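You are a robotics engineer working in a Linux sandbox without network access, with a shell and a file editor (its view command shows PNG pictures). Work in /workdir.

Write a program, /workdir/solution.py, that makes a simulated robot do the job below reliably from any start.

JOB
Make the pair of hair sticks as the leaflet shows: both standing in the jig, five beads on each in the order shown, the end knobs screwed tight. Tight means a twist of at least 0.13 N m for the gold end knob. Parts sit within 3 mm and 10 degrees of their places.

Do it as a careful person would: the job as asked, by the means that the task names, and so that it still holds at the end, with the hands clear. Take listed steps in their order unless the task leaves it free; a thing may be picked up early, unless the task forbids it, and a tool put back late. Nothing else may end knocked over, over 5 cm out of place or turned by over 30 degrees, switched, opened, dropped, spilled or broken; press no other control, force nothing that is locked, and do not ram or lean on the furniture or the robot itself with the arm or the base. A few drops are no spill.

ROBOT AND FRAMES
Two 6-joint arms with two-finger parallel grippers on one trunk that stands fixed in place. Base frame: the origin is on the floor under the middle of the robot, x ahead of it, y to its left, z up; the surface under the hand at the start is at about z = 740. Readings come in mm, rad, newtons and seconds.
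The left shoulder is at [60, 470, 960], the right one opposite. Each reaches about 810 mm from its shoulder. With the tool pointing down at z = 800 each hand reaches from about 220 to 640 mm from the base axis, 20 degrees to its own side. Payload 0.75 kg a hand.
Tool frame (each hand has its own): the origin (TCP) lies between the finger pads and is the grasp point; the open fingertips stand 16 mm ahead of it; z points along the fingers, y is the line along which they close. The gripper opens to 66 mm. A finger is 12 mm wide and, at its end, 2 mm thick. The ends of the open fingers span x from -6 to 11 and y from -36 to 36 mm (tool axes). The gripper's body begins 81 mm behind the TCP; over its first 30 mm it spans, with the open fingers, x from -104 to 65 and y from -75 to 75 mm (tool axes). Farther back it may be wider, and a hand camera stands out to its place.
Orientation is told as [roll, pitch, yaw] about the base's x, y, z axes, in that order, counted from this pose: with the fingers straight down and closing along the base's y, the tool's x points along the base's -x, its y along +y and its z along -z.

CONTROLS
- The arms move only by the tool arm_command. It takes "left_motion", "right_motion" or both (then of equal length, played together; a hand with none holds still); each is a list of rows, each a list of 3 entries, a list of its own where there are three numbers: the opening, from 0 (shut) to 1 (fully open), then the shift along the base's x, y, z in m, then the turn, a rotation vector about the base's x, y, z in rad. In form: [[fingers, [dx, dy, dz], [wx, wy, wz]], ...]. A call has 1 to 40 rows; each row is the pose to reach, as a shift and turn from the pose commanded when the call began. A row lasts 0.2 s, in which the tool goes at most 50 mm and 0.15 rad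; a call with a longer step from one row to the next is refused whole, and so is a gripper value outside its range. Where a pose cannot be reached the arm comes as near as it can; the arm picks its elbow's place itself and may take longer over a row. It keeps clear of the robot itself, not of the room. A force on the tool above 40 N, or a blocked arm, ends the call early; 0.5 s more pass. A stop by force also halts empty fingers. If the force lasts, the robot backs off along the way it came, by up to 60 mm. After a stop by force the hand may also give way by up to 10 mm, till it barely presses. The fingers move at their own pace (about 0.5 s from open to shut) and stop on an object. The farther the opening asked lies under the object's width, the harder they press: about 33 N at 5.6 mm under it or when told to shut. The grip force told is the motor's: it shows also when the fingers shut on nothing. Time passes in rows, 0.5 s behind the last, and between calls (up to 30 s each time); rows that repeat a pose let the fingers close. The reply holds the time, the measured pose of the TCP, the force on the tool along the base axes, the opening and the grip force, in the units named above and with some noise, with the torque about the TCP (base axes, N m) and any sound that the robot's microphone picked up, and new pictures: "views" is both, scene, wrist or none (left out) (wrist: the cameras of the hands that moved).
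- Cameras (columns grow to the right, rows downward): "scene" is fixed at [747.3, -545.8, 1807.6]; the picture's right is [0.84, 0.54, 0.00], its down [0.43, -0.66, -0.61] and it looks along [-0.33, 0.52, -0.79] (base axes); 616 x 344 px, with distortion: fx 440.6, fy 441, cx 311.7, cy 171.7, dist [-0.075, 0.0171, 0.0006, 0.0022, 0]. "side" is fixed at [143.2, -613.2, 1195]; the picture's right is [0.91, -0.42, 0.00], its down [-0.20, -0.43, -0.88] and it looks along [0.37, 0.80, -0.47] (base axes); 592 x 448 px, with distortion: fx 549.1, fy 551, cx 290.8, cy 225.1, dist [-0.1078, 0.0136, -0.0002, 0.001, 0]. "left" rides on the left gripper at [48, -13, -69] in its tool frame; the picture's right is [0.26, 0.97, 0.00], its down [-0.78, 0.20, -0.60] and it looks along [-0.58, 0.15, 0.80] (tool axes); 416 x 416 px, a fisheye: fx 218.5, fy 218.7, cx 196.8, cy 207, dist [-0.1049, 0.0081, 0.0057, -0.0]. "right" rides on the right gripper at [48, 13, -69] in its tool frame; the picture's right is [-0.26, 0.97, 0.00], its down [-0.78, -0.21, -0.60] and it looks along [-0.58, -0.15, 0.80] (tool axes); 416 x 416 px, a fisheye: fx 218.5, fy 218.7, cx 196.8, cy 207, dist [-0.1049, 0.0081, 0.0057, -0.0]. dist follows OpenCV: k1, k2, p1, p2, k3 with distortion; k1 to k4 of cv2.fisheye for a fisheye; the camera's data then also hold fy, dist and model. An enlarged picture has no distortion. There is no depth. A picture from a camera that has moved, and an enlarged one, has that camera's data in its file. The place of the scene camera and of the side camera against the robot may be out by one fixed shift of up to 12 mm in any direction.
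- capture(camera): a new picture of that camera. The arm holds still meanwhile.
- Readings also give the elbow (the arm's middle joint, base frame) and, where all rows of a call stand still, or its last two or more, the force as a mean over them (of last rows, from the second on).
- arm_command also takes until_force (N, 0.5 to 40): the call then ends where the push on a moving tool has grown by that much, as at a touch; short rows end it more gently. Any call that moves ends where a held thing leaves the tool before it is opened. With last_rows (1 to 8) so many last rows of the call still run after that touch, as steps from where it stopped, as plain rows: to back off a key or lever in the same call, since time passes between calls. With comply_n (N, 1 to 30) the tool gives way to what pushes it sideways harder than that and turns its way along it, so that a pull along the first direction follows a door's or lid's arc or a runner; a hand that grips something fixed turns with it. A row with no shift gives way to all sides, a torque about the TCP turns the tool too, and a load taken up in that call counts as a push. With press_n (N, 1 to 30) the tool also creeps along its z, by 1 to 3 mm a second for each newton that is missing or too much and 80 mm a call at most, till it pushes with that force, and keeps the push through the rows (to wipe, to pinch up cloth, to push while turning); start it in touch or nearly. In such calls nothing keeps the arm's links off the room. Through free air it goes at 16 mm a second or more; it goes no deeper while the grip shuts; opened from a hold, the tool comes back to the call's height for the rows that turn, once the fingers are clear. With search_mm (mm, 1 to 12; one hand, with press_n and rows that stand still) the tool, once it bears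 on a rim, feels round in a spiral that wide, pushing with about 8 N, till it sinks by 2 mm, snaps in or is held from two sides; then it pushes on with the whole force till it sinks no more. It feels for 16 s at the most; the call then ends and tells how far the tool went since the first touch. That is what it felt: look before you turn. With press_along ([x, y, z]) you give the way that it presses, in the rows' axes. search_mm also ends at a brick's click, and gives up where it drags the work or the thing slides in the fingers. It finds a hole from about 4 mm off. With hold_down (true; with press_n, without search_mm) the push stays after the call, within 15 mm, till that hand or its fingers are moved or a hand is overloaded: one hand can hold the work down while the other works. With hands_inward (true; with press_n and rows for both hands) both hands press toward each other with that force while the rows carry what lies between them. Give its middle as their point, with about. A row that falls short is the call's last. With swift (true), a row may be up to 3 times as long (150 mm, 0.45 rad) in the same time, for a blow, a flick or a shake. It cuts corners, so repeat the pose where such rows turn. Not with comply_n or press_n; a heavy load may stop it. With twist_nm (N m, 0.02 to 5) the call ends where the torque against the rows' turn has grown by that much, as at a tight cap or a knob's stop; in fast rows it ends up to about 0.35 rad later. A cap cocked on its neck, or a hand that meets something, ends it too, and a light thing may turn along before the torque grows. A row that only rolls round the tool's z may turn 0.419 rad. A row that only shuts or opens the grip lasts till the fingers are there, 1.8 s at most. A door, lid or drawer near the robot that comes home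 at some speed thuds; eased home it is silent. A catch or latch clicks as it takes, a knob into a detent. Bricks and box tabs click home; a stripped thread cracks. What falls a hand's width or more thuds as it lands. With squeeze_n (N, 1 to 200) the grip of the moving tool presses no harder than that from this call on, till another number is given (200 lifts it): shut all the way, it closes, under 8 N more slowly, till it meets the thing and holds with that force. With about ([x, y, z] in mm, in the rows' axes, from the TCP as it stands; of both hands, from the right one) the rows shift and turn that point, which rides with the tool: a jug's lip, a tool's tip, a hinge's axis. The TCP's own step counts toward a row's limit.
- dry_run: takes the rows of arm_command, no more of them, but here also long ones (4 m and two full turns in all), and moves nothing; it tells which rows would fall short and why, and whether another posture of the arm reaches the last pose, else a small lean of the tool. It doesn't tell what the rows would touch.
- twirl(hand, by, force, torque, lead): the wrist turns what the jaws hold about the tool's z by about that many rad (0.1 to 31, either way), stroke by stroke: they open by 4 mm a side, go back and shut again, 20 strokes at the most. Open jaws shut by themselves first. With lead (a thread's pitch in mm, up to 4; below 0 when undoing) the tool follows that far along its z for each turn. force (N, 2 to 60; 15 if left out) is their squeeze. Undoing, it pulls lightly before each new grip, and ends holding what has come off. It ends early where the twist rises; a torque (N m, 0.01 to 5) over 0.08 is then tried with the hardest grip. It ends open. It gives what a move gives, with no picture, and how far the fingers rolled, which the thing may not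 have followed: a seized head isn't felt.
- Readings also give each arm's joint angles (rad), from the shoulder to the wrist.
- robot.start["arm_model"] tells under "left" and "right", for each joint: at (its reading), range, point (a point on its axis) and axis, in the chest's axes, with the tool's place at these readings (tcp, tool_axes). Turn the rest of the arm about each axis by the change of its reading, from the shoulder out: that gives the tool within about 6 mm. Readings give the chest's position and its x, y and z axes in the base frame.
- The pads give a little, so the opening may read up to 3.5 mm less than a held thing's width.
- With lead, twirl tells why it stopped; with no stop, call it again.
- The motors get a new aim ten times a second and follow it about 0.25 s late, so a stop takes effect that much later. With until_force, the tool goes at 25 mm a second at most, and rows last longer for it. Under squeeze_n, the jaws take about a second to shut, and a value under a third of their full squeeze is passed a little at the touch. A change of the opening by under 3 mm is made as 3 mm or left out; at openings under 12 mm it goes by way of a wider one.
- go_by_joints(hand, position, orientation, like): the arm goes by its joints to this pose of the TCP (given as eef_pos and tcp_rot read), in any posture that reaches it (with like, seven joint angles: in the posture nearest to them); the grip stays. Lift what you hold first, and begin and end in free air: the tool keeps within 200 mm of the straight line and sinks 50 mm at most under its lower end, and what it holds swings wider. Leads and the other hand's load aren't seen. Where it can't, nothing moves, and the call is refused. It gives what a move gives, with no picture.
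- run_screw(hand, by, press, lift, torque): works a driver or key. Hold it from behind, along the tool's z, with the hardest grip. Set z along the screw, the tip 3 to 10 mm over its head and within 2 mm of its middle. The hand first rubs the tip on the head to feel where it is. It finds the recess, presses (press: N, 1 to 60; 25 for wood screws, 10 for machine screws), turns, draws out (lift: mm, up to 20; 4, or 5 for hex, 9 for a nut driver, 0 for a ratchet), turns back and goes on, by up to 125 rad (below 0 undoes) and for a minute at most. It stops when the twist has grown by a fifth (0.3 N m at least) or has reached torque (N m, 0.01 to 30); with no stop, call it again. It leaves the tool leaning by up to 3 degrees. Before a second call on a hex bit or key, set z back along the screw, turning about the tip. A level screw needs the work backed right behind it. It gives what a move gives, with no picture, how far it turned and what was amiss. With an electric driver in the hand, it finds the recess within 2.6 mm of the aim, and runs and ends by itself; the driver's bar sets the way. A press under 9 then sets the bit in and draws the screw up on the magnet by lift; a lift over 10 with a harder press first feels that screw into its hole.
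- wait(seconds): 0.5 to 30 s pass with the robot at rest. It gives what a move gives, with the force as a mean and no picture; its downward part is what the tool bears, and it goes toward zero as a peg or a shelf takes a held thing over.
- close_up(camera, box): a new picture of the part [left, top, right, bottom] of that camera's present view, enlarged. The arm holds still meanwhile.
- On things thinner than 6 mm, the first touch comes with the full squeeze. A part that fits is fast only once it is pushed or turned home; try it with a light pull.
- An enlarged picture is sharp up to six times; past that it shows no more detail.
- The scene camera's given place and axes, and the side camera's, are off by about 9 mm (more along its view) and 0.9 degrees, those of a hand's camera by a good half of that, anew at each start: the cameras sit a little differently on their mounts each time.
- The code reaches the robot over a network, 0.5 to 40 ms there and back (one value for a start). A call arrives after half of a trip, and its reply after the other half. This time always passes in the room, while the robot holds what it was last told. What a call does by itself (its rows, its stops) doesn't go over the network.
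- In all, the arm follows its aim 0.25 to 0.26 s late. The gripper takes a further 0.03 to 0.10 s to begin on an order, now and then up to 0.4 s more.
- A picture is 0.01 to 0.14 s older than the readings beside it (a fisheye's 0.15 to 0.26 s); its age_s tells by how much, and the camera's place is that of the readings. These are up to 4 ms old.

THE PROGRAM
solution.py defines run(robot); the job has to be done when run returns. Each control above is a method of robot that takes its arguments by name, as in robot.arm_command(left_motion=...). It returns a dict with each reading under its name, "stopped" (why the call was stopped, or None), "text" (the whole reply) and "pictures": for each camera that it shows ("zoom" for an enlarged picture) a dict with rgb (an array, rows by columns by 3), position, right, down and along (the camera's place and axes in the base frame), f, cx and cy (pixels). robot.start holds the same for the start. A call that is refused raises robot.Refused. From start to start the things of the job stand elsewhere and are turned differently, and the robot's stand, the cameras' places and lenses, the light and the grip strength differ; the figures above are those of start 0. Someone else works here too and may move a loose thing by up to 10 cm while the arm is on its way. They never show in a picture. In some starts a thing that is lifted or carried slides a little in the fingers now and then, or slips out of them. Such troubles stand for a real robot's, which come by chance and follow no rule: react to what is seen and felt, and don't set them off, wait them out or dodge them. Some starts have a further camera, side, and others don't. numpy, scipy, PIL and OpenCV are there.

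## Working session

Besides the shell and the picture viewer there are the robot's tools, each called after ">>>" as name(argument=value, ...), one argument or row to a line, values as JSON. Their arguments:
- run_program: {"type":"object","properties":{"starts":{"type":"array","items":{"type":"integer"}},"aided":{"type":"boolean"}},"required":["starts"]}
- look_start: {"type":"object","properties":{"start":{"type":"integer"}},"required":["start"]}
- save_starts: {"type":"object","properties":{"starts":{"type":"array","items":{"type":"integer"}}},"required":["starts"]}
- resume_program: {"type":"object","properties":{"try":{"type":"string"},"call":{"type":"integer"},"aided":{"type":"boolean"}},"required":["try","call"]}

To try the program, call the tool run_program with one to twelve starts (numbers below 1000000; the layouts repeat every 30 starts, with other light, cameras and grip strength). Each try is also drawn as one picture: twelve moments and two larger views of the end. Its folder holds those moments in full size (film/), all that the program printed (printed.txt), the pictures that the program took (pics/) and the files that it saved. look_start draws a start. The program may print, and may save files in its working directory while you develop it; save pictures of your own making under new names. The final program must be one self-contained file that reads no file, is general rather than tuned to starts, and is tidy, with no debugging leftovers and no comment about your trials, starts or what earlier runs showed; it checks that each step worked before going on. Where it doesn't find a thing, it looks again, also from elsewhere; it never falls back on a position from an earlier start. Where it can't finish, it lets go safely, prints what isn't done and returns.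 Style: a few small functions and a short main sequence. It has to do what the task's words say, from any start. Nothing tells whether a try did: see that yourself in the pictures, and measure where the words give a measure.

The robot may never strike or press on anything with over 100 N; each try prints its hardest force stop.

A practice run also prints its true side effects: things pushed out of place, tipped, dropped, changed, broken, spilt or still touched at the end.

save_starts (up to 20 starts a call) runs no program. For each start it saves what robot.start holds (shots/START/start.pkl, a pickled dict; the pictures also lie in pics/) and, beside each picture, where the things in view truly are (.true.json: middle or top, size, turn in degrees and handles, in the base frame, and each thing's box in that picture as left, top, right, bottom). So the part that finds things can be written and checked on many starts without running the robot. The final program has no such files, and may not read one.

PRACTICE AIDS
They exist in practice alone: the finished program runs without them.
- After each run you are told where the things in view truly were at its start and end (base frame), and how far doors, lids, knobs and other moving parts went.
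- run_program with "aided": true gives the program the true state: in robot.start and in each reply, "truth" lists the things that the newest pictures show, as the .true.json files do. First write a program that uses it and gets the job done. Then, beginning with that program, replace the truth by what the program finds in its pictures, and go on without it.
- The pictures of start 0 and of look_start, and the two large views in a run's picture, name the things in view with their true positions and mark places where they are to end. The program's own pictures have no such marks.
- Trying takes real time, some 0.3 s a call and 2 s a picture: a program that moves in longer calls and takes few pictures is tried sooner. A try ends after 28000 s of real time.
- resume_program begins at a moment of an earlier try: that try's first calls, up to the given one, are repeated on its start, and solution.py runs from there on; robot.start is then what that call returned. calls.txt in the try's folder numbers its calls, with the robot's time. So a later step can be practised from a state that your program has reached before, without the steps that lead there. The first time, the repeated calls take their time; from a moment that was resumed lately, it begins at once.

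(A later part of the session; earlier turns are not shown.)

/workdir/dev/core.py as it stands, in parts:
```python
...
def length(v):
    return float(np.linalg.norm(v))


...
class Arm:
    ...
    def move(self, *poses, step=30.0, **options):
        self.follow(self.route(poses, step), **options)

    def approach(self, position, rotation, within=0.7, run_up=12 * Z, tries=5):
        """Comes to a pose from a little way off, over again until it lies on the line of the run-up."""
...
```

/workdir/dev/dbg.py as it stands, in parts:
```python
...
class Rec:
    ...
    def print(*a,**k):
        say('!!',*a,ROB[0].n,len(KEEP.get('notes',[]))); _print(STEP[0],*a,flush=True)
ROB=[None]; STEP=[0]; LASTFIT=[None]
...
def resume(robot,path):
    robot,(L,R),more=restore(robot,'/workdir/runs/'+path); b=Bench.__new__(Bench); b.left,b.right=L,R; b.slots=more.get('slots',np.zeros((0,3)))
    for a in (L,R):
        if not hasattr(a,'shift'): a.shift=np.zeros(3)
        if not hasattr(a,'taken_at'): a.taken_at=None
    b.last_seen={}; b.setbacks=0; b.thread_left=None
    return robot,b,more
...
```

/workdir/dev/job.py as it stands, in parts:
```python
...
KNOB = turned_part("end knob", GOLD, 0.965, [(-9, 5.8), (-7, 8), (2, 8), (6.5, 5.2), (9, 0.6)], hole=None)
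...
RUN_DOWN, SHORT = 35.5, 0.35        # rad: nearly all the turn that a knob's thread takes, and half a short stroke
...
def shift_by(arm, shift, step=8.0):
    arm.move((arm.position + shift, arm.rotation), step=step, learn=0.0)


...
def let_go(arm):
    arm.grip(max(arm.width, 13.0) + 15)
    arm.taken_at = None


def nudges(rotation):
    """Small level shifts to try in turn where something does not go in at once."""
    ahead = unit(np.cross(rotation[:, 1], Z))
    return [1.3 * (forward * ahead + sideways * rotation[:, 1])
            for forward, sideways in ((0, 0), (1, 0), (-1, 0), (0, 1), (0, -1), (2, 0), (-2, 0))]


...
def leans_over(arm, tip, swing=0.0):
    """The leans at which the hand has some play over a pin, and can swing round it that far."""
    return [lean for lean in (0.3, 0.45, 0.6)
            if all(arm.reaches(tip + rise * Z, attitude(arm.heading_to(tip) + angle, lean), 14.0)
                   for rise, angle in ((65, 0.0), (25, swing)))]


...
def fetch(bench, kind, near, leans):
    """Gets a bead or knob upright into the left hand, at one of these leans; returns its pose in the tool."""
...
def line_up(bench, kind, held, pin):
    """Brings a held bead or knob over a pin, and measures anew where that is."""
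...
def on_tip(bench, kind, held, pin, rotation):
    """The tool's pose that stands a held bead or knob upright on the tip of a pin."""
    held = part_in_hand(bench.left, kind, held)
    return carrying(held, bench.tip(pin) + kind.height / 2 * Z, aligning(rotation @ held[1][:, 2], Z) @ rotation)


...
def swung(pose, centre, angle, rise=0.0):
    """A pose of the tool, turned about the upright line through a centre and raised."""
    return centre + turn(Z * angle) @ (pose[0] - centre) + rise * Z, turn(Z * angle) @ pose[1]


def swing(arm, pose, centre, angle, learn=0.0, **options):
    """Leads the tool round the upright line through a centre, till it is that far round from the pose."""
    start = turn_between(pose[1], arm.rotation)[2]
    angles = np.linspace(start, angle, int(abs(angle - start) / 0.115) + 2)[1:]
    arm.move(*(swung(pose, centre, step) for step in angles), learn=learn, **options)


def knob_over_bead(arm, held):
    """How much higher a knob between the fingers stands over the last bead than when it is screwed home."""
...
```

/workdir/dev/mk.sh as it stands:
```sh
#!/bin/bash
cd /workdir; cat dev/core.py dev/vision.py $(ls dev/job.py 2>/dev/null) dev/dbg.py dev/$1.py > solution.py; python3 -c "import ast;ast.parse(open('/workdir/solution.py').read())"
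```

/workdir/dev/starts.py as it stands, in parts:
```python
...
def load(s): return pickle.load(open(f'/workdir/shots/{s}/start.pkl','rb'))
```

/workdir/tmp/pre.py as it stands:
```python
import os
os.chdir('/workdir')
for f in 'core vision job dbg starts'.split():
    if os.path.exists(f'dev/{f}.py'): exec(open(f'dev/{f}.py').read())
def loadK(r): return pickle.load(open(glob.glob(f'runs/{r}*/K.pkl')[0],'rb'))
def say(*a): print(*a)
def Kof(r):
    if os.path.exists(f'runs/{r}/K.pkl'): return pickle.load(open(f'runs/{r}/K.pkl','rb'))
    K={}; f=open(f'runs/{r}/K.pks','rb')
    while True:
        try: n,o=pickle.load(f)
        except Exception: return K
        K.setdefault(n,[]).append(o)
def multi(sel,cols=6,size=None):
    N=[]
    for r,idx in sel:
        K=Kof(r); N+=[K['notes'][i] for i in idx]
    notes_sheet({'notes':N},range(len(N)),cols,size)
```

View /workdir/tmp/m.png

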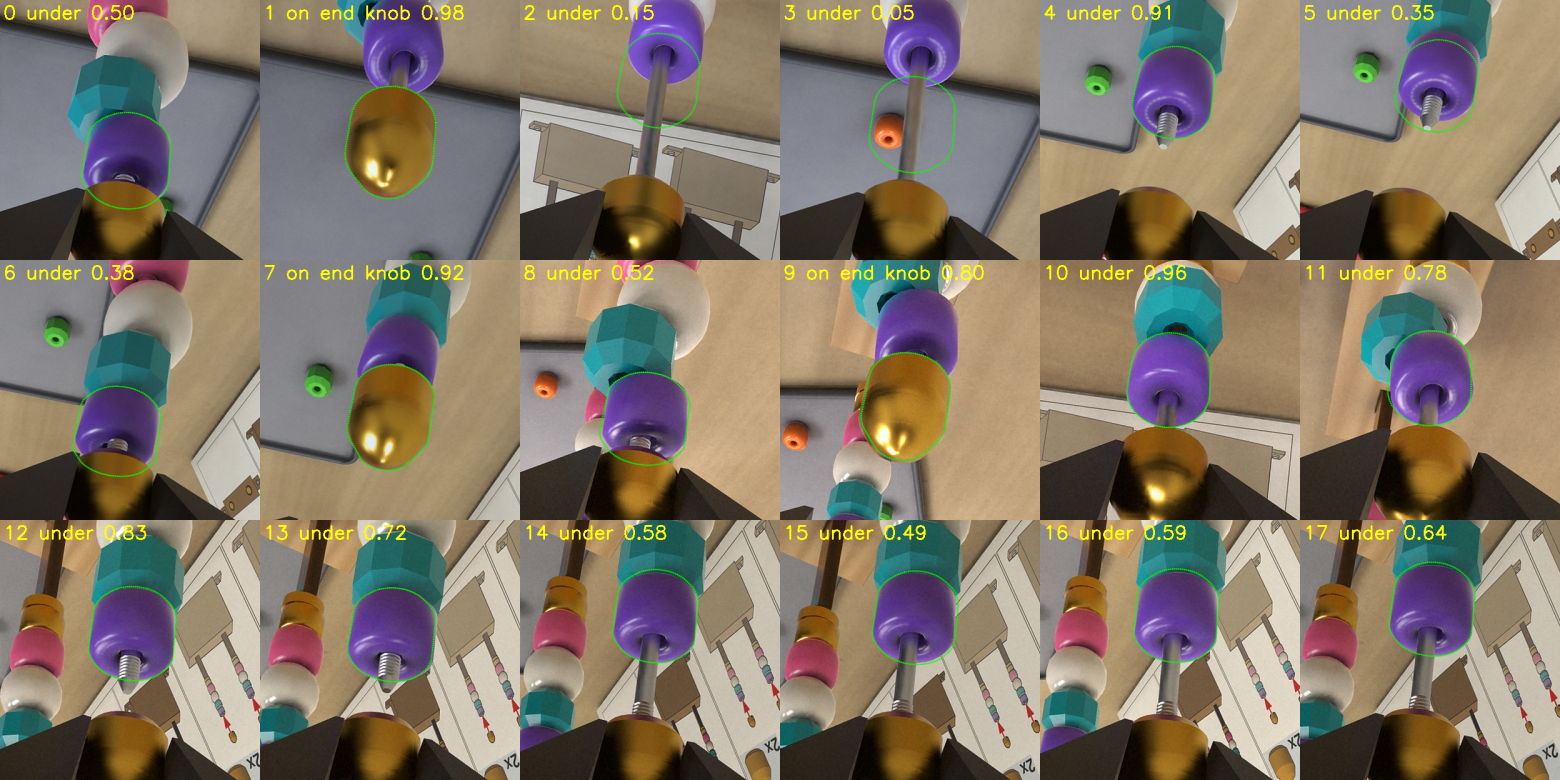

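```bash
cd /workdir; python3 -c "
import pickle
exec(open('tmp/pre.py').read())
for s in (95,106): print(s,[pickle.load(open(f'runs/044_start{s}/ck_{i}.pkl','rb'))[0] for i in ((13,) if s==95 else (13,14))])
"; head -c 700 shots/0/pics/000_left.true.json; cat > dev/e28.py <<'E'
WATCH=[None]
def state(arm,tag):
    r=arm.robot.capture(camera='left'); tip=WATCH[0]
    T=[(t['name'],np.array(t['centre'])) for t in r['truth'] if length((np.array(t['centre'])-tip)[:2])<30 and t['centre'][2]>800]
    T.sort(key=lambda t:t[1][2]); o=T[0][1]*(1,1,0) if not WATCH[1:] else WATCH[1]; WATCH[1:]=[o]
    say(tag,np.round(arm.position-tip,1),'|',' '.join('%s %.1f,%.1f,%.1f'%(n[:2],*(c-o)) for n,c in T))
def start_knob(bench, pin):
    arm = bench.left
    held = fetch(bench, KNOB, bench.jig + (70, 220, 0), leans_over(arm, bench.tip(pin), 0.8))
    rotation, tip = line_up(bench, KNOB, held, pin), bench.tip(pin); WATCH[:]=[tip]
    bench.thread_left = RUN_DOWN
    for nudge in nudges(rotation):
        position, axes = on_tip(bench, KNOB, held, pin, rotation); state(arm,'over')
        pressing = position + nudge - 5.5 * Z, axes
        arm.approach(position + nudge + 3 * Z, axes, within=0.5); state(arm,'appr')
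        arm.move(pressing, step=2.0, learn=0.0); state(arm,'press')
        swing(arm, pressing, tip + nudge, -0.8); state(arm,'swing')
        arm.move(swung(pressing, tip + nudge, -0.8, 17.0), step=3.0, learn=0.0); state(arm,'lift')
        if knob_over_bead(arm, held) < 7.5:
            for i in range(5):
                arm.move(swung(pressing, tip + nudge, -0.8, 1.5), step=3.0, learn=0.0); state(arm,'down')
                arm.move(swung(pressing, tip + nudge, -0.8, 17.0), step=3.0, learn=0.0); state(arm,'lift')
            arm.move(swung(pressing, tip + nudge, -0.8, 1.5), step=3.0, learn=0.0); state(arm,'down')
            let_go(arm); state(arm,'free')
            return shift_by(arm, 35 * Z)
        arm.move(swung(pressing, tip + nudge, 0.0, 25.0))
def main(robot):
    robot,bench,_=resume(robot,'044_start95/ck_13.pkl'); ROB[0]=robot
    for pin in (0,1): start_knob(bench,pin)
E
dev/mk.sh e28
```

```text
95 [725]
106 [726, 941]
{"time_s": 0.0, "things": [{"name": "brown hair stick", "centre": [388.0, 302.0, 764.0], "size": [14.0, 14.0, 194.0], "yaw": 0.0, "tilt": 90, "foot_top_z": [757.0, 772.0], "box": [149, 120, 259, 152]}, {"name": "gold spacer bead", "centre": [402.0, -141.0, 748.0], "size": [15.0, 14.0, 9.0], "yaw": -116.0, "tilt": 0, "foot_top_z": [744.0, 753.0], "box": [24, 108, 32, 117]}, {"name": "pink barrel bead", "centre": [398.0, -37.0, 751.0], "size": [18.0, 17.0, 14.0], "yaw": -116.0, "tilt": 0, "foot_top_z": [744.0, 758.0], "box": [49, 106, 59, 117]}, {"name": "white pearl bead", "centre": [426.0, -205.0, 752.0], "size": [20.0, 19.0, 16.0], "yaw": -116.0, "tilt": 0, "foot_top_z": [744.0, 760.0], "bo
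```

```bash
cd /workdir; ls; ls dev; wc -l dev/*.py; cat dev/e28.py; df -h /workdir | tail -1
```

```text
dev
pics
runs
shots
solution.py
start0
tmp
calib_data.py
core.py
dbg.py
dims.py
e1.py
e10.py
e11.py
e12.py
e13.py
e14.py
e15.py
e16.py
e17.py
e18.py
e19.py
e2.py
e20.py
e21.py
e22.py
e23.py
e24.py
e25.py
e26.py
e27.py
e28.py
e3.py
e4.py
e5.py
e6.py
e7.py
e8.py
e9.py
job.py
job_old.py
job_v2.py
job_v3.py
job_v4.py
lib0.py
mk.sh
starts.py
vision.py
vision_v3.py
w.py
    32 dev/calib_data.py
   456 dev/core.py
    97 dev/dbg.py
    30 dev/dims.py
    19 dev/e1.py
    17 dev/e10.py
    34 dev/e11.py
    30 dev/e12.py
     6 dev/e13.py
    17 dev/e14.py
     7 dev/e15.py
     7 dev/e16.py
    11 dev/e17.py
     6 dev/e18.py
    15 dev/e19.py
    15 dev/e2.py
    25 dev/e20.py
    26 dev/e21.py
    27 dev/e22.py
    19 dev/e23.py
     3 dev/e24.py
    16 dev/e25.py
    23 dev/e26.py
    16 dev/e27.py
    29 dev/e28.py
    39 dev/e3.py
    33 dev/e4.py
    14 dev/e5.py
    15 dev/e6.py
    17 dev/e7.py
    34 dev/e8.py
    27 dev/e9.py
   880 dev/job.py
    44 dev/job_old.py
   619 dev/job_v2.py
   788 dev/job_v3.py
   821 dev/job_v4.py
    87 dev/lib0.py
     7 dev/starts.py
   195 dev/vision.py
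   190 dev/vision_v3.py
     2 dev/w.py
  4795 total
WATCH=[None]
def state(arm,tag):
    r=arm.robot.capture(camera='left'); tip=WATCH[0]
    T=[(t['name'],np.array(t['centre'])) for t in r['truth'] if length((np.array(t['centre'])-tip)[:2])<30 and t['centre'][2]>800]
    T.sort(key=lambda t:t[1][2]); o=T[0][1]*(1,1,0) if not WATCH[1:] else WATCH[1]; WATCH[1:]=[o]
    say(tag,np.round(arm.position-tip,1),'|',' '.join('%s %.1f,%.1f,%.1f'%(n[:2],*(c-o)) for n,c in T))
def start_knob(bench, pin):
    arm = bench.left
    held = fetch(bench, KNOB, bench.jig + (70, 220, 0), leans_over(arm, bench.tip(pin), 0.8))
    rotation, tip = line_up(bench, KNOB, held, pin), bench.tip(pin); WATCH[:]=[tip]
    bench.thread_left = RUN_DOWN
    for nudge in nudges(rotation):
        position, axes = on_tip(bench, KNOB, held, pin, rotation); state(arm,'over')
        pressing = position + nudge - 5.5 * Z, axes
        arm.approach(position + nudge + 3 * Z, axes, within=0.5); state(arm,'appr')
        arm.move(pressing, step=2.0, learn=0.0); state(arm,'press')
        swing(arm, pressing, tip + nudge, -0.8); state(arm,'swing')
        arm.move(swung(pressing, tip + nudge, -0.8, 17.0), step=3.0, learn=0.0); state(arm,'lift')
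        if knob_over_bead(arm, held) < 7.5:
            for i in range(5):
                arm.move(swung(pressing, tip + nudge, -0.8, 1.5), step=3.0, learn=0.0); state(arm,'down')
                arm.move(swung(pressing, tip + nudge, -0.8, 17.0), step=3.0, learn=0.0); state(arm,'lift')
            arm.move(swung(pressing, tip + nudge, -0.8, 1.5), step=3.0, learn=0.0); state(arm,'down')
            let_go(arm); state(arm,'free')
            return shift_by(arm, 35 * Z)
        arm.move(swung(pressing, tip + nudge, 0.0, 25.0))
def main(robot):
    robot,bench,_=resume(robot,'044_start95/ck_13.pkl'); ROB[0]=robot
    for pin in (0,1): start_knob(bench,pin)
/dev/vda        252G  7.9G   74G  10% /
```

```bash
cd /workdir; cat dev/job.py
```

```text
# ---------------------------------------------------------------- the things

Kind = namedtuple("Kind", "name hue height width waist body hole")


def turned_part(name, hue, scale, profile, hole=(0.8, 2.3)):
    """A bead or knob, from its (height over its middle, radius) pairs and the (depth, radius) of its hole's rim.

    Its outline in a picture is smaller by the scale. What has a hole through it looks the same either way up.
    """
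    profile = np.array(profile + [(-height, radius) for height, radius in profile if hole], float)
    top, radius = profile.max(axis=0)
    waist = profile[profile[:, 1] == radius, 0].mean()
    return Kind(name, hue, 2 * top, 2 * radius, waist, [lathe(scale * profile)],
                [lathe([(scale * top - hole[0], hole[1])])] if hole else [])


GOLD, WOOD = -1.27, -1.05
BARREL = [(0, 9), (4.2, 8.7), (6.4, 7.3), (7, 6.3)]
BEADS = [turned_part("gold spacer", GOLD, 0.98, [(3.9, 7.5), (4.5, 7.0)], hole=(0.3, 2.7)),
         turned_part("pink bead", 0.38, 1.01, BARREL),
         turned_part("white bead", None, 0.975, [(2.8, 10), (6.2, 8.3), (8, 6.4)]),
         turned_part("teal bead", 3.1, 0.98, [(3.8, 9), (7, 6.2)]),
         turned_part("purple bead", 1.12, 1.0, [(4.2, 8), (5.5, 7.0)])]
KNOB = turned_part("end knob", GOLD, 0.965, [(-9, 5.8), (-7, 8), (2, 8), (6.5, 5.2), (9, 0.6)], hole=None)
LOOKALIKES = [[BEADS[0], KNOB, turned_part("orange bead", -0.95, 1.01, BARREL)], [BEADS[1], BEADS[4]]]

POINT, COLLAR_TOP, PIN_TIP = -120.6, 2.5, 73.4      # along a stick, from the middle of its collar
STICK = [slab([(-2.5, 4.2, 10.5), (-93, 4.2, 10.5), (POINT + 0.8, 2.5, 3.4), (POINT, 1.5, 2.4)]),
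         lathe([(-2.5, 6.1), (-1.5, 7.1), (COLLAR_TOP, 7.1)]), lathe([(COLLAR_TOP, 1.8), (65.6, 1.8)], 16),
         lathe([(65.6, 2), (70.6, 2), (PIN_TIP - 0.3, 0.8)], 16)]
SLOT, DARK = [slab([(0, 5.7, 11.7)])], np.array([-1.0, 0, 0])
JIG_TOP, SLOT_PITCH = TABLE + 79, 80.0
SEATED = 45.1               # from a slot to the collar of a stick that stands in it
KNOB_LOOSE, KNOB_HOME = 7.5, 3.4    # from the tip of a pin to the middle of a knob, before and after screwing
SEATING, TIGHT = 0.08, 0.135        # N m: the twist that shows a knob to be seated, and that it is tightened with
RUN_DOWN, SHORT = 35.5, 0.35        # rad: nearly all the turn that a knob's thread takes, and half a short stroke
UPRIGHT = np.eye(3)
HOVER = 45.0                # over a grip
LEANS = 0.3, 0.45, 0.15, 0.6, 0.75, -0.3


def along(pose, height):
    return pose[0] + height * pose[1][:, 2]


def rise_of(kind, axes):
    """How high the middle of a bead or knob is over the ground that it rests on."""
    return -(kind.body[0] @ axes[2]).min()


def ways_up(kind):
    return (1, -1) if kind.hole else (1,)


def lying(heading):
    """Axes with z level along the heading and x upright."""
    return np.column_stack([-Z, np.cross(level(heading), -Z), level(heading)])


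def tilt_of(pose):
    return float(np.arccos(np.clip(pose[1][2, 2], -1, 1)))


class Bench:
    """The two arms and the jig between them."""

    def __init__(self, robot):
        self.left, self.right = Arm(robot, "left"), Arm(robot, "right")
        self.slots = np.zeros((0, 3))
        self.last_seen = {}         # where each kind of thing was, while it is on its way
        self.setbacks = 0           # how often the present step has been begun afresh
        self.thread_left = None     # rad that a knob on a pin has still to be turned in long strokes

    @property
    def jig(self):
        return self.slots.mean(axis=0)

    @property
    def obstacles(self):
        """Balls (x, y, z, radius) that take in the jig and whatever may stand in it."""
        sticks = [(*slot[:2], z, 10) for slot in self.slots for z in np.arange(JIG_TOP, JIG_TOP + 125, 12)]
        block = [(slot[0] + x, slot[1] + y, z, 12) for slot in self.slots for x in (-10, 10)
                 for y in np.linspace(-10, 34, 4) * np.sign(self.jig[1] - slot[1]) for z in np.arange(JIG_TOP - 10, TABLE, -15)]
        return np.reshape(sticks + block, (-1, 4))

    def tip(self, pin):
        return self.slots[pin] + (SEATED + PIN_TIP) * Z

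    def use(self, arm):
        """Clears the way for one arm by parking the other."""
        self.park(self.right if arm is self.left else self.left)
        return arm

    def park(self, arm):
        if length(arm.position - stations(arm)[0][0]) > 30:
            arm.travel(*stations(arm)[0], self.obstacles)

    def arms_for(self, place):
        """Both arms, the nearer first."""
        return sorted((self.left, self.right), key=lambda arm: length(place - arm.shoulder))


# ---------------------------------------------------------------- finding things

def look_at(bench, arm, place, aside=0.0):
    """A picture with the place well clear of the fingers, from above all that stands on the table."""
    arm.opening = FULL_OPENING
    for lean in np.arange(0.0, 1.0, 0.1):
        rotation = attitude(arm.heading_to(place), lean)
        ray = turn(rotation[:, 0] * aside) @ rotation @ (-0.15, 0, 1)
        position = place + ray * (TABLE + 310 - place[2]) / ray[2] - rotation @ arm.mount[0]
        joints = arm.posture(position, rotation)
        if joints is not None and arm.clearance(joints, FULL_OPENING, bench.obstacles) > 15:
            bench.use(arm).travel(position, rotation, bench.obstacles)
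            return arm.look()
    raise Trouble(f"the {arm.side} arm cannot look at {np.round(place)}")


def search(bench, first):
    """Arms and their pictures: of the likeliest place, and then of the rest of the table."""
    grid = [np.array([x, y, TABLE]) for x in (300, 480) for y in range(-400, 401, 160)]
    for place in [np.r_[first[:2], TABLE], *sorted(grid, key=lambda place: length(place - first))]:
        arm = bench.arms_for(place)[0]
        try:
            yield arm, look_at(bench, arm, place)
        except Trouble:
            continue


def slot_pairs(view):
    """Pairs of dark marks on wood that lie as the jig's slots do, the right one first."""
    marks = [place for place, colour, ground in spots(view, JIG_TOP, 4.0, 0.25)
             if colour[0] < ground[0] and has_hue(ground, WOOD, 0.5)]
    return [np.array([a, b]) for a, b in itertools.permutations(marks, 2) if length(b - a - SLOT_PITCH * Y) < 9]


def sight_slot(arm, slot, reach):
    """Finds a slot in an enlarged picture; returns the view and the pixel."""
    view = arm.look_closely(slot, reach + 9)
    (place, _), share = fit_outline(view, SLOT, (slot, UPRIGHT), reach, np.array([reach, reach, 3.0]), tint=DARK, tries=4)
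    note('slot', view, SLOT, (place, UPRIGHT), share)
    if share < 0.6:
        raise Trouble("a slot of the jig is not where it should be")
    return view, view.project(place)


def measure_slots(bench, arm, guesses):
    """Both slots, as one arm reckons them from two sides."""
    sights = []
    for aside in (-0.22, 0.22):
        look_at(bench, arm, guesses.mean(axis=0), aside)
        sights.append([sight_slot(arm, guess, 22.0) for guess in guesses])
    slots = np.array([triangulate(pair) for pair in zip(*sights)])
    if length(slots[1] - slots[0] - SLOT_PITCH * Y) > 8 or abs(slots[0, 2] - JIG_TOP) > 25:
        raise Trouble("these are not the slots of the jig")
    return slots


def find_jig(bench):
    """Finds the slots, and makes both arms agree on where they are."""
    for _, view in search(bench, np.array([450.0, 120.0, TABLE])):
        for guesses in slot_pairs(view)[:3]:
            try:
                slots = measure_slots(bench, bench.left, guesses)
                rise = (JIG_TOP - slots[:, 2].mean()) * Z
                bench.left.displace(rise)
                bench.slots = slots + rise
                bench.right.displace(np.mean(bench.slots - measure_slots(bench, bench.right, bench.slots), axis=0))
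                return
            except Trouble:
                bench.slots = np.zeros((0, 3))
    raise Trouble("the jig is not to be seen")


def stick_sightings(view):
    """Poses of what looks like a lying stick, a dark shaft with a bright pin, the likeliest first."""
    height, headings = TABLE + 24, np.arange(90) * np.pi / 45
    plan = plan_of(view, height)
    dark, silver = -plan[..., 0] / 0.3, (plan[..., 2] + 0.6 * plan[..., 0]) / 0.2

    def ridge(layer, heading, start, end):
        proud = np.clip(layer - np.maximum(*(shifted(layer, s * level(heading + np.pi / 2)) for s in (-9, 9))), 0, 1)
        return np.mean([shifted(proud, step * level(heading)) for step in np.linspace(start, end, 12)], axis=0)

    scores = np.array([ridge(dark, h, -112, -4) * (ridge(silver, h, 4, 70) - ridge(dark, h, 4, 70)) for h in headings])
    return [(MAP[at] + height * Z, lying(headings[scores[:, at[0], at[1]].argmax()]))
            for at in peaks(scores.max(axis=0), 0.25)]


def sight_stick(arm, pose, height, reach=6.0):
    """Finds one place on a stick in an enlarged picture; returns the view and the pixel."""
    view, guess = arm.look_closely(along(pose, height), reach + 8), (along(pose, height), pose[1])
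    at_collar = height == 0
    if at_collar:
        (place, _), _ = fit_outline(view, STICK[1:2], guess, reach, reach, tint=tint_of(GOLD), tries=3)
        guess = view.origin + unit(place - view.origin) * length(guess[0] - view.origin), guess[1]
    (place, _), share = fit_outline(view, [part - height * Z for part in STICK], guess, 2.5 if at_collar else reach,
                                    reach, within=9.0, tries=12)
    note('stick', view, STICK, (place - height * pose[1][:, 2], pose[1]), share)
    if share < (0.4 if at_collar else 0.6):
        raise Trouble("the stick is not where it should be")
    return view, view.project(place)


def measure_stick(arm, pose, reach=6.0, needed=2):
    """A stick's pose from the directions in which its point, its collar and the tip of its pin are seen."""
    sights = {POINT: sight_stick(arm, pose, POINT, reach)}
    for height in (0.0, PIN_TIP):
        with suppress(Trouble):
            sights[height] = sight_stick(arm, pose, height, reach)

    def placed(values):
        return pose[0] + values[:3], turn(values[3:]) @ pose[1]

    def misfit(values):
        return np.hstack([np.cross(along(placed(values), height) - view.origin, view.rays(pixel))
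                          for height, (view, pixel) in sights.items()] + [values[:3] / 50, values[3:] / 100])

    fit = least_squares(misfit, np.zeros(6))
    say('stick', placed(fit.x)[0], placed(fit.x)[1][:, 2], length(fit.fun[:-6]), len(sights))
    if len(sights) < needed or length(fit.fun[:-6]) > 1.0:
        raise Trouble("the sights of the stick do not agree")
    return placed(fit.x)


def find_stick(bench):
    for arm, view in search(bench, bench.jig + 220 * Y):
        for guess in stick_sightings(view)[:3]:
            try:
                return measure_stick(arm, guess, 12.0, needed=3)
            except Trouble:
                continue
    raise Trouble("no loose stick is to be seen")


def fit_part(view, kind, pose, reach, spread, tilt=0.0):
    """The pose of a bead or knob in a picture, and how well its outline and colour fit."""
    pose, share = fit_outline(view, kind.body, pose, reach, spread, tilt, tint=tint_of(kind.hue), marks=kind.hole)
    colour = colour_at(view, pose[0], kind.width / 2)
    share -= spill(view, [pose[0] + kind.body[0] @ pose[1].T], colour)
    return pose, share * has_hue(colour, kind.hue, 0.35)


def fit_loose(view, kind, place, reach, guesses):
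    """The best fit of a bead or knob that rests on the ground, from some guesses (height of the ground, axes)."""
    def fitted(middle, axes, reach):
        tilt = np.array([axes[2, 2], axes[2, 2], 1]) * length(axes[2, :2]) / 2
        pose, share = fit_part(view, kind, (middle, axes), reach, np.array([reach, reach, 4.0]), tilt)
        return pose, share - max(0.0, abs(pose[0][2] - rise_of(kind, pose[1]) - TABLE - 3) - 8) / 20

    first = best_fit(fitted(view.at_height(view.project(place), ground + rise_of(kind, axes)), axes, reach)
                     for ground, axes in guesses)
    return best_fit([first, fitted(*first[0], 3.0)]) if tilt_of(first[0]) > 0 else first


def hole_shown(view, kind, pose):
    """From 1 where the middle of a bead's top is much darker than the ring round it, to -1 where it is brighter."""
    top = along(pose, kind.height / 2)
    ring = np.median([colour_at(view, top + point, 0.6)[0] for point in lathe([(0, 5.0)], 12)])
    return float(np.clip(2 * (ring - colour_at(view, top, 1.2)[0]), -1, 1))


def rest_pose(view, kind, place, reach):
    """How a bead or knob rests near a place, and how well that fits: upright, or else on its side or leaning."""
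    pose, share = fit_loose(view, kind, place, reach, [(TABLE + rise, UPRIGHT) for rise in (1, 7)])
    if kind.hole and share > 0.3:
        share += 0.15 * hole_shown(view, kind, pose)
    for tilt, doubt in ((np.pi / 2, 0.03), (0.5, 0.1)):
        if share < 0.82 and has_hue(colour_at(view, pose[0], kind.width / 2), kind.hue, 0.4):
            guesses = [(TABLE + 3, turn(level(heading) * tilt)) for heading in np.arange(0, 6.2, np.pi / (8 if tilt > 1 else 4))]
            fallen, fit = fit_loose(view, kind, pose[0], 6.0, guesses)
            if fit - doubt > share and tilt_of(fallen) > 0.25:
                pose, share = fallen, fit - doubt
    return pose, share


def identify(arm, kind, place):
    """The pose of a bead or knob near a place, if nothing else explains a close picture better."""
    view = arm.look_closely(place, 24)
    kinds = next((group for group in LOOKALIKES if any(other is kind for other in group)), [kind])
    fits = [rest_pose(view, other, place, 10.0) for other in kinds]
    (pose, share), best = max(zip(fits, kinds), key=lambda pair: pair[0][1])
    note(best.name, view, best.body, pose, share)
    say('seen', best.name, pose[0], round(tilt_of(pose), 2), round(heading_of(pose[1][:, 2]), 2), np.array([s for _, s in fits]))
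    if best is not kind or share < 0.65:
        raise Trouble(f"the {kind.name} is not where it was thought to be")
    return pose


def loose_parts(bench, view):
    """(place, colour) of whatever is as small as a bead and lies in front of the leaflet."""
    return [(place, colour) for place, colour, ground in spots(view, TABLE + 11, 8.5)
            if place[0] < bench.jig[0] + 150 and (has_hue(ground, WOOD, 0.5) or has_hue(ground, None, 0.4))
            and ground[0] > 4.2 and (length(colour[1:]) > length(ground[1:]) + 0.1 or colour[0] > ground[0] + 0.1)]


def inspect(bench, arm, kind, pose, rotation, obstacles):
    """Hovers over a bead or knob, ready to grip; returns its pose as seen from there."""
    bench.use(arm).opening = kind.width + 14
    bench.last_seen[kind.name] = pose[0]
    arm.travel(grasp_of(kind, pose, rotation)[0] + HOVER * Z, rotation, obstacles)
    return identify(arm, kind, pose[0])


def likely_places(arm, view, kind, parts):
    """Where enlarged pictures show something like a bead or knob of this kind, the likeliest first."""
< truncated lines 310-572 >
...arm, kind, held)
    return held


def bare_places(bench):
    """Places in front of the jig where the table is bare, the handiest first."""
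    handiest = np.r_[bench.jig[:2], TABLE] - (120, 20, 0)
    plan = plan_of(look_at(bench, bench.left, handiest), TABLE)
    wood = np.median(plan[np.linalg.norm(MAP[..., :2] - handiest[:2], axis=-1) < 60], axis=0)
    other = np.float32(np.linalg.norm((mean_around(plan, 4.0) - wood) * (0.4, 1, 1), axis=-1) > 0.13)
    places = MAP[::8, ::8][mean_around(other, 40.0)[::8, ::8] < 0.002] + TABLE * Z
    return sorted(places[places[:, 0] < bench.jig[0] - 80], key=lambda place: length(place - handiest))[:80]


def moves(arm, kind, pose):
    """Ways to move a bead or knob: the attitudes to take it in, and the turn that rights it as far as can be."""
    if tilt_of(pose) < 0.15:
        yield from ((attitudes(arm, pose[0], [lean]), UPRIGHT) for lean in LEANS)
        return
    tops = [pose[1][:, 2] * way for way in ways_up(kind)]
    for residue in (0.0, 0.3):
        for top, way, lean in itertools.product(tops, (-1, 1), (0.3, 0.0, 0.5, -0.3, 0.75, -0.6)):
            swing = way * max(0.0, np.arccos(top[2]) - residue)
            if -0.62 < lean + swing < 0.76:
                rotation = attitude(heading_of(way * top), lean)
                yield [rotation], turn(-rotation[:, 1] * swing)
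    yield [attitude(heading_of(way * tops[0]), lean) for lean in (0.0, 0.3, -0.3) for way in (1, -1)], UPRIGHT


def plan_move(bench, kind, pose, obstacles, places, leans):
    """An arm, its attitude for taking a bead or knob, and where and how it sets it down for the left hand."""
    for arm in bench.arms_for(pose[0]):
        for rotations, righting in moves(arm, kind, pose):
            taking = plan_grasp(arm, kind, pose, rotations, obstacles)
            for place in places if taking is not None else ():
                goal = place + kind.height / 2 * Z, UPRIGHT
                settings = attitudes(arm, place, [lean_of(righting @ taking)])
                if abs((righting @ pose[1])[2, 2]) < 0.5:
                    settings.sort(key=lambda setting: (setting @ taking.T @ pose[1][:, 2]) @ (place - arm.shoulder))
                setting = plan_grasp(arm, kind, goal, settings, obstacles)
                if setting is not None and plan_grasp(
                        bench.left, kind, goal, attitudes(bench.left, place, leans), obstacles) is not None:
                    return arm, taking, setting, place
    raise Trouble(f"there is no room to move the {kind.name}")


def bring(bench, kind, pose, obstacles, places, leans):
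    """Stands a bead or knob where the left hand can take it at one of these leans; returns its pose there."""
    arm, taking, setting, place = plan_move(bench, kind, pose, obstacles, places, leans)
    held = take_part(bench, arm, kind, pose, taking, obstacles)
    middle = place + rise_of(kind, setting @ held[1]) * Z
    arm.travel(*carrying(held, middle + HOVER * Z, setting), obstacles)
    check_grip(arm, kind.width, kind.name)
    set_down(arm, *carrying(held, middle, setting))
    return identify(arm, kind, middle)


def fetch(bench, kind, near, leans):
    """Gets a bead or knob upright into the left hand, at one of these leans; returns its pose in the tool."""
    places = bare_places(bench)
    pose, obstacles = find_part(bench, kind, bench.last_seen.get(kind.name, near))
    for _ in range(4):
        rotation = plan_grasp(bench.left, kind, pose, attitudes(bench.left, pose[0], leans), obstacles)
        if rotation is not None and tilt_of(pose) < 0.15:
            return take_part(bench, bench.left, kind, pose, rotation, obstacles)
        pose = bring(bench, kind, pose, obstacles, places, leans)
    raise Trouble(f"the {kind.name} will not stand where the left hand can take it")


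def line_up(bench, kind, held, pin):
    """Brings a held bead or knob over a pin, and measures anew where that is."""
    arm, tip, sights = bench.left, bench.tip(pin), []
    rotation = turn(Z * wrapped(arm.heading_to(tip) - heading_of(arm.rotation[:, 1]) + np.pi / 2)) @ arm.rotation
    for sideways in (22, -22, 0):
        position = carrying(held, tip + (kind.height / 2 + 22) * Z, rotation)[0] + sideways * rotation[:, 1]
        arm.move((position, rotation), step=10.0) if sights else arm.travel(position + 12 * Z, rotation, bench.obstacles)
        sights.append(sight_stick(arm, (tip - PIN_TIP * Z, UPRIGHT), PIN_TIP))
    bench.slots[pin] += triangulate(sights) - tip
    say('tip', bench.tip(pin), bench.tip(pin) - tip, [round(length(np.cross(bench.tip(pin) - v.origin, v.rays(p))), 2) for v, p in sights])
    return rotation


def on_tip(bench, kind, held, pin, rotation):
    """The tool's pose that stands a held bead or knob upright on the tip of a pin."""
    held = part_in_hand(bench.left, kind, held)
    return carrying(held, bench.tip(pin) + kind.height / 2 * Z, aligning(rotation @ held[1][:, 2], Z) @ rotation)


def bead_place(bench, pin, index):
    stack = sum(bead.height for bead in BEADS[:index]) + BEADS[index].height / 2
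    return bench.tip(pin) + (COLLAR_TOP - PIN_TIP + stack) * Z


def thread_bead(bench, pin, index):
    arm, kind = bench.left, BEADS[index]
    held = fetch(bench, kind, bench.jig - (40, 240, 0), leans_over(arm, bench.tip(pin)))
    position, rotation = on_tip(bench, kind, held, pin, line_up(bench, kind, held, pin))
    over = ease_in(arm, position, rotation, 11.0)
    way = bench.tip(pin)[2] + kind.height / 2 - bead_place(bench, pin, index)[2]
    arm.move((over - min(way - 2, 45) * Z, rotation), step=5.0, learn=0.0)
    say('down', arm.position - over, arm.force, arm.width)
    let_go(arm)
    arm.move((over + 25 * Z, rotation), step=8.0, learn=0.0)
    if not bead_is_on(bench, pin, index):
        raise Trouble(f"the {kind.name} is not on its pin")


def stands_at(bench, pin, kind, place):
    """Whether a bead or knob of this kind is seen uppermost at a place on a pin."""
    view = look_down_on(bench, pin, place)
    pose, share = fit_outline(view, kind.body, (place, UPRIGHT), 4.0, np.array([1.0, 1.0, 3.0]), marks=kind.hole, tries=6)
    colour = colour_at(view, place, kind.width / 2)
    note('on ' + kind.name, view, kind.body, pose, share)
    say('on pin', pose[0] - place, round(share, 2), colour)
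    return share > 0.35 and length(pose[0] - place) < 5 and has_hue(colour, kind.hue, 0.4)


def bead_is_on(bench, pin, index):
    return stands_at(bench, pin, BEADS[index], bead_place(bench, pin, index))


# ---------------------------------------------------------------- knobs

def swung(pose, centre, angle, rise=0.0):
    """A pose of the tool, turned about the upright line through a centre and raised."""
    return centre + turn(Z * angle) @ (pose[0] - centre) + rise * Z, turn(Z * angle) @ pose[1]


def swing(arm, pose, centre, angle, learn=0.0, **options):
    """Leads the tool round the upright line through a centre, till it is that far round from the pose."""
    start = turn_between(pose[1], arm.rotation)[2]
    angles = np.linspace(start, angle, int(abs(angle - start) / 0.115) + 2)[1:]
    arm.move(*(swung(pose, centre, step) for step in angles), learn=learn, **options)


def knob_over_bead(arm, held):
    """How much higher a knob between the fingers stands over the last bead than when it is screwed home."""
    kind, knob = BEADS[-1], in_base(arm, part_in_hand(arm, KNOB, held))[0]
    place = knob - (KNOB_HOME + PIN_TIP - COLLAR_TOP - sum(bead.height for bead in BEADS) + kind.height / 2) * Z
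    view = arm.look_closely(place - 6 * Z, 22)
    pose, share = fit_outline(view, kind.body, (place - 6 * Z, UPRIGHT), 11.0, np.array([0.5, 0.5, 6.0]),
                              tint=tint_of(kind.hue), tries=3)
    note('under', view, kind.body, pose, share)
    say('gap', place - pose[0], round(share, 2))
    return place[2] - pose[0][2] if share > 0.3 else np.inf


def start_knob(bench, pin):
    """Sets a knob on a pin and gives it a first turn; it has caught when a light pull lifts the stick too."""
    arm = bench.left
    held = fetch(bench, KNOB, bench.jig + (70, 220, 0), leans_over(arm, bench.tip(pin), 0.8))
    rotation, tip = line_up(bench, KNOB, held, pin), bench.tip(pin)
    bench.thread_left = RUN_DOWN
    for nudge in nudges(rotation):
        position, axes = on_tip(bench, KNOB, held, pin, rotation)
        pressing = position + nudge - 5.5 * Z, axes
        arm.approach(position + nudge + 3 * Z, axes, within=0.5)
        arm.move(pressing, step=2.0, learn=0.0)
        say('press', arm.position - position)
        swing(arm, pressing, tip + nudge, -0.8)
        arm.move(swung(pressing, tip + nudge, -0.8, 17.0), step=3.0, learn=0.0)
        if knob_over_bead(arm, held) < 7.5:
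            arm.move(swung(pressing, tip + nudge, -0.8, 1.5), step=3.0, learn=0.0)
            let_go(arm)
            return shift_by(arm, 35 * Z)
        arm.move(swung(pressing, tip + nudge, 0.0, 25.0))
    raise Trouble("the end knob does not catch on the thread")


def knob_is_on(bench, pin):
    return stands_at(bench, pin, KNOB, bench.tip(pin) + (KNOB_LOOSE + KNOB_HOME) / 2 * Z)


def plan_strokes(bench, pin):
    """A grip on a knob that stands on its pin, and how far the hand can swing either way from there."""
    arm, tip = bench.left, bench.tip(pin)
    rotation = attitude(arm.heading_to(tip), leans_over(arm, tip, 0.8)[0])
    grip = grasp_of(KNOB, (tip + (KNOB_HOME + 1.5) * Z, UPRIGHT), rotation)
    others = bench.obstacles[np.linalg.norm(bench.obstacles[:, :2] - tip[:2], axis=1) > 20]
    for reach in np.arange(1.4, 0.3, -0.1):
        poses = [swung(grip, tip, angle, 5.0) for angle in np.linspace(-reach, reach, 9)]
        postures = [arm.posture(*pose, play=3.0) for pose in poses]
        if (reach < 0.85 or arm.reaches(*poses[0], 28.0)) and all(
                joints is not None and arm.clearance(joints, 32.0, others) > 10 for joints in postures):
            return grip, reach
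    raise Trouble("there is no room to turn the end knob")


def grip_knob(arm, grip, tip, angle):
    swing(arm, grip, tip, angle, learn=0.4)
    miss = arm.position - swung(grip, tip, angle)[0]
    if length(miss) > 2:
        arm.approach(*swung(grip, tip, angle))
    say('grip', miss, arm.position - swung(grip, tip, angle)[0])
    arm.grip(0)
    check_grip(arm, KNOB.width, KNOB.name)


def stroke(arm, grip, tip, reach, twist):
    """Turns a knob clockwise by twice the reach at most; tells whether the twist stopped the hand."""
    grip_knob(arm, grip, tip, reach)
    swing(arm, grip, tip, -reach, twist_nm=twist)
    stopped, end = bool(arm.reply["stopped"]), turn_between(grip[1], arm.rotation)[2]
    say('stroke', twist, round(reach, 2), round(end, 2), arm.reply['left_ft_torque'][2], stopped, arm.width, arm.position - swung(grip, tip, end)[0])
    let_go(arm)
    return stopped


def run_down(bench, grip, tip, reach):
    """Turns a knob to its seat. The last strokes are short, as a seated knob rolls out of fingers that turn on."""
    while bench.thread_left > -12:
        size = float(np.clip(bench.thread_left / 2, SHORT, reach))
        bench.thread_left -= 2 * size
        if stroke(bench.left, grip, tip, size, SEATING) and stroke(bench.left, grip, tip, SHORT, SEATING):
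            break
    bench.thread_left = 0.0


def tighten_knob(bench, pin):
    """Screws a knob home and tight, and leaves its stick upright."""
    arm, tip, rises = bench.left, bench.tip(pin), []
    grip, reach = plan_strokes(bench, pin)
    arm.opening = 30.0
    arm.travel(grip[0] + 35 * Z, grip[1], bench.obstacles)
    arm.approach(*grip)
    run_down(bench, grip, tip, reach)
    felt = [stroke(arm, grip, tip, SHORT, TIGHT) for _ in range(4)]
    for way in (1, -1):
        grip_knob(arm, grip, tip, way * min(reach, 0.8))
        rises.append(knob_over_bead(arm, ((tip + KNOB_HOME * Z - grip[0]) @ grip[1], grip[1].T)))
        let_go(arm)
    shift_by(arm, 35 * Z)
    if min(rises) > 1.5:
        raise Trouble("the end knob is not screwed home")
    if not any(felt):
        print("The fingers slipped on the seated end knob before they felt the full twist.")


def screw_on_knob(bench, pin):
    if bench.thread_left is None or not knob_is_on(bench, pin):
        start_knob(bench, pin)
        say('knob is on', knob_is_on(bench, pin))
    tighten_knob(bench, pin)
    say('knob is on', knob_is_on(bench, pin))
    bench.thread_left = None


# ---------------------------------------------------------------- the job

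def calibrate(bench):
    bench.park(bench.right)
    for arm in (bench.left, bench.right):
        say('matches', fit_offsets(arm, survey(arm)), arm.offsets * 1000)
        arm.move(stations(arm)[0])


def recover(bench):
    """Draws the hands away from the sticks, and puts back whatever they still hold."""
    for arm in (bench.left, bench.right):
        if arm.taken_at is None and arm.opening == 0:
            let_go(arm)
        if any(length((arm.position - slot)[:2]) < 25 and arm.position[2] < JIG_TOP + 150 for slot in bench.slots):
            shift_by(arm, (JIG_TOP + 160 - arm.position[2]) * Z)
        if arm.taken_at is not None and arm.width > 4:
            position, rotation, lift = arm.taken_at
            arm.travel(position + lift * Z, rotation, bench.obstacles)
            set_down(arm, position, rotation)
        elif arm.taken_at is not None:
            let_go(arm)


def emptied_at_jig(bench):
    arm = bench.left
    return (arm.taken_at is None or arm.width < 4) and any(
        length((arm.position - slot)[:2]) < 75 and arm.position[2] < JIG_TOP + 190 for slot in bench.slots)


def attempt(bench, step, is_done, *details):
    """Does a step; where it goes wrong, looks how things stand and begins it afresh."""
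    for bench.setbacks in range(7):
        try:
            maybe_done = bench.setbacks and is_done and emptied_at_jig(bench)
            recover(bench)
            if not (maybe_done and is_done(bench, *details)):
                step(bench, *details)
            bench.last_seen.clear()
            return True
        except (Trouble, bench.left.robot.Refused, ValueError, cv2.error) as trouble:
            oops()
            print(f"Trying again: {trouble}.")
    return False


def steps():
    """The steps in the leaflet's order: (what it is, how to do it, how to see that it is done, details)."""
    pins = list(enumerate(("right", "left")))
    yield "calibrating the arms", calibrate, None
    yield "finding the jig", find_jig, None
    for pin, side in pins:
        yield f"standing the {side} stick in the jig", insert_stick, stick_is_in, pin
    for (index, kind), (pin, side) in itertools.product(enumerate(BEADS), pins):
        yield f"threading the {side} {kind.name}", thread_bead, bead_is_on, pin, index
    for pin, side in pins:
        yield f"screwing on the {side} end knob", screw_on_knob, None, pin


def clear_hands(bench):
    for arm in (bench.left, bench.right):
        bench.park(arm)
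```

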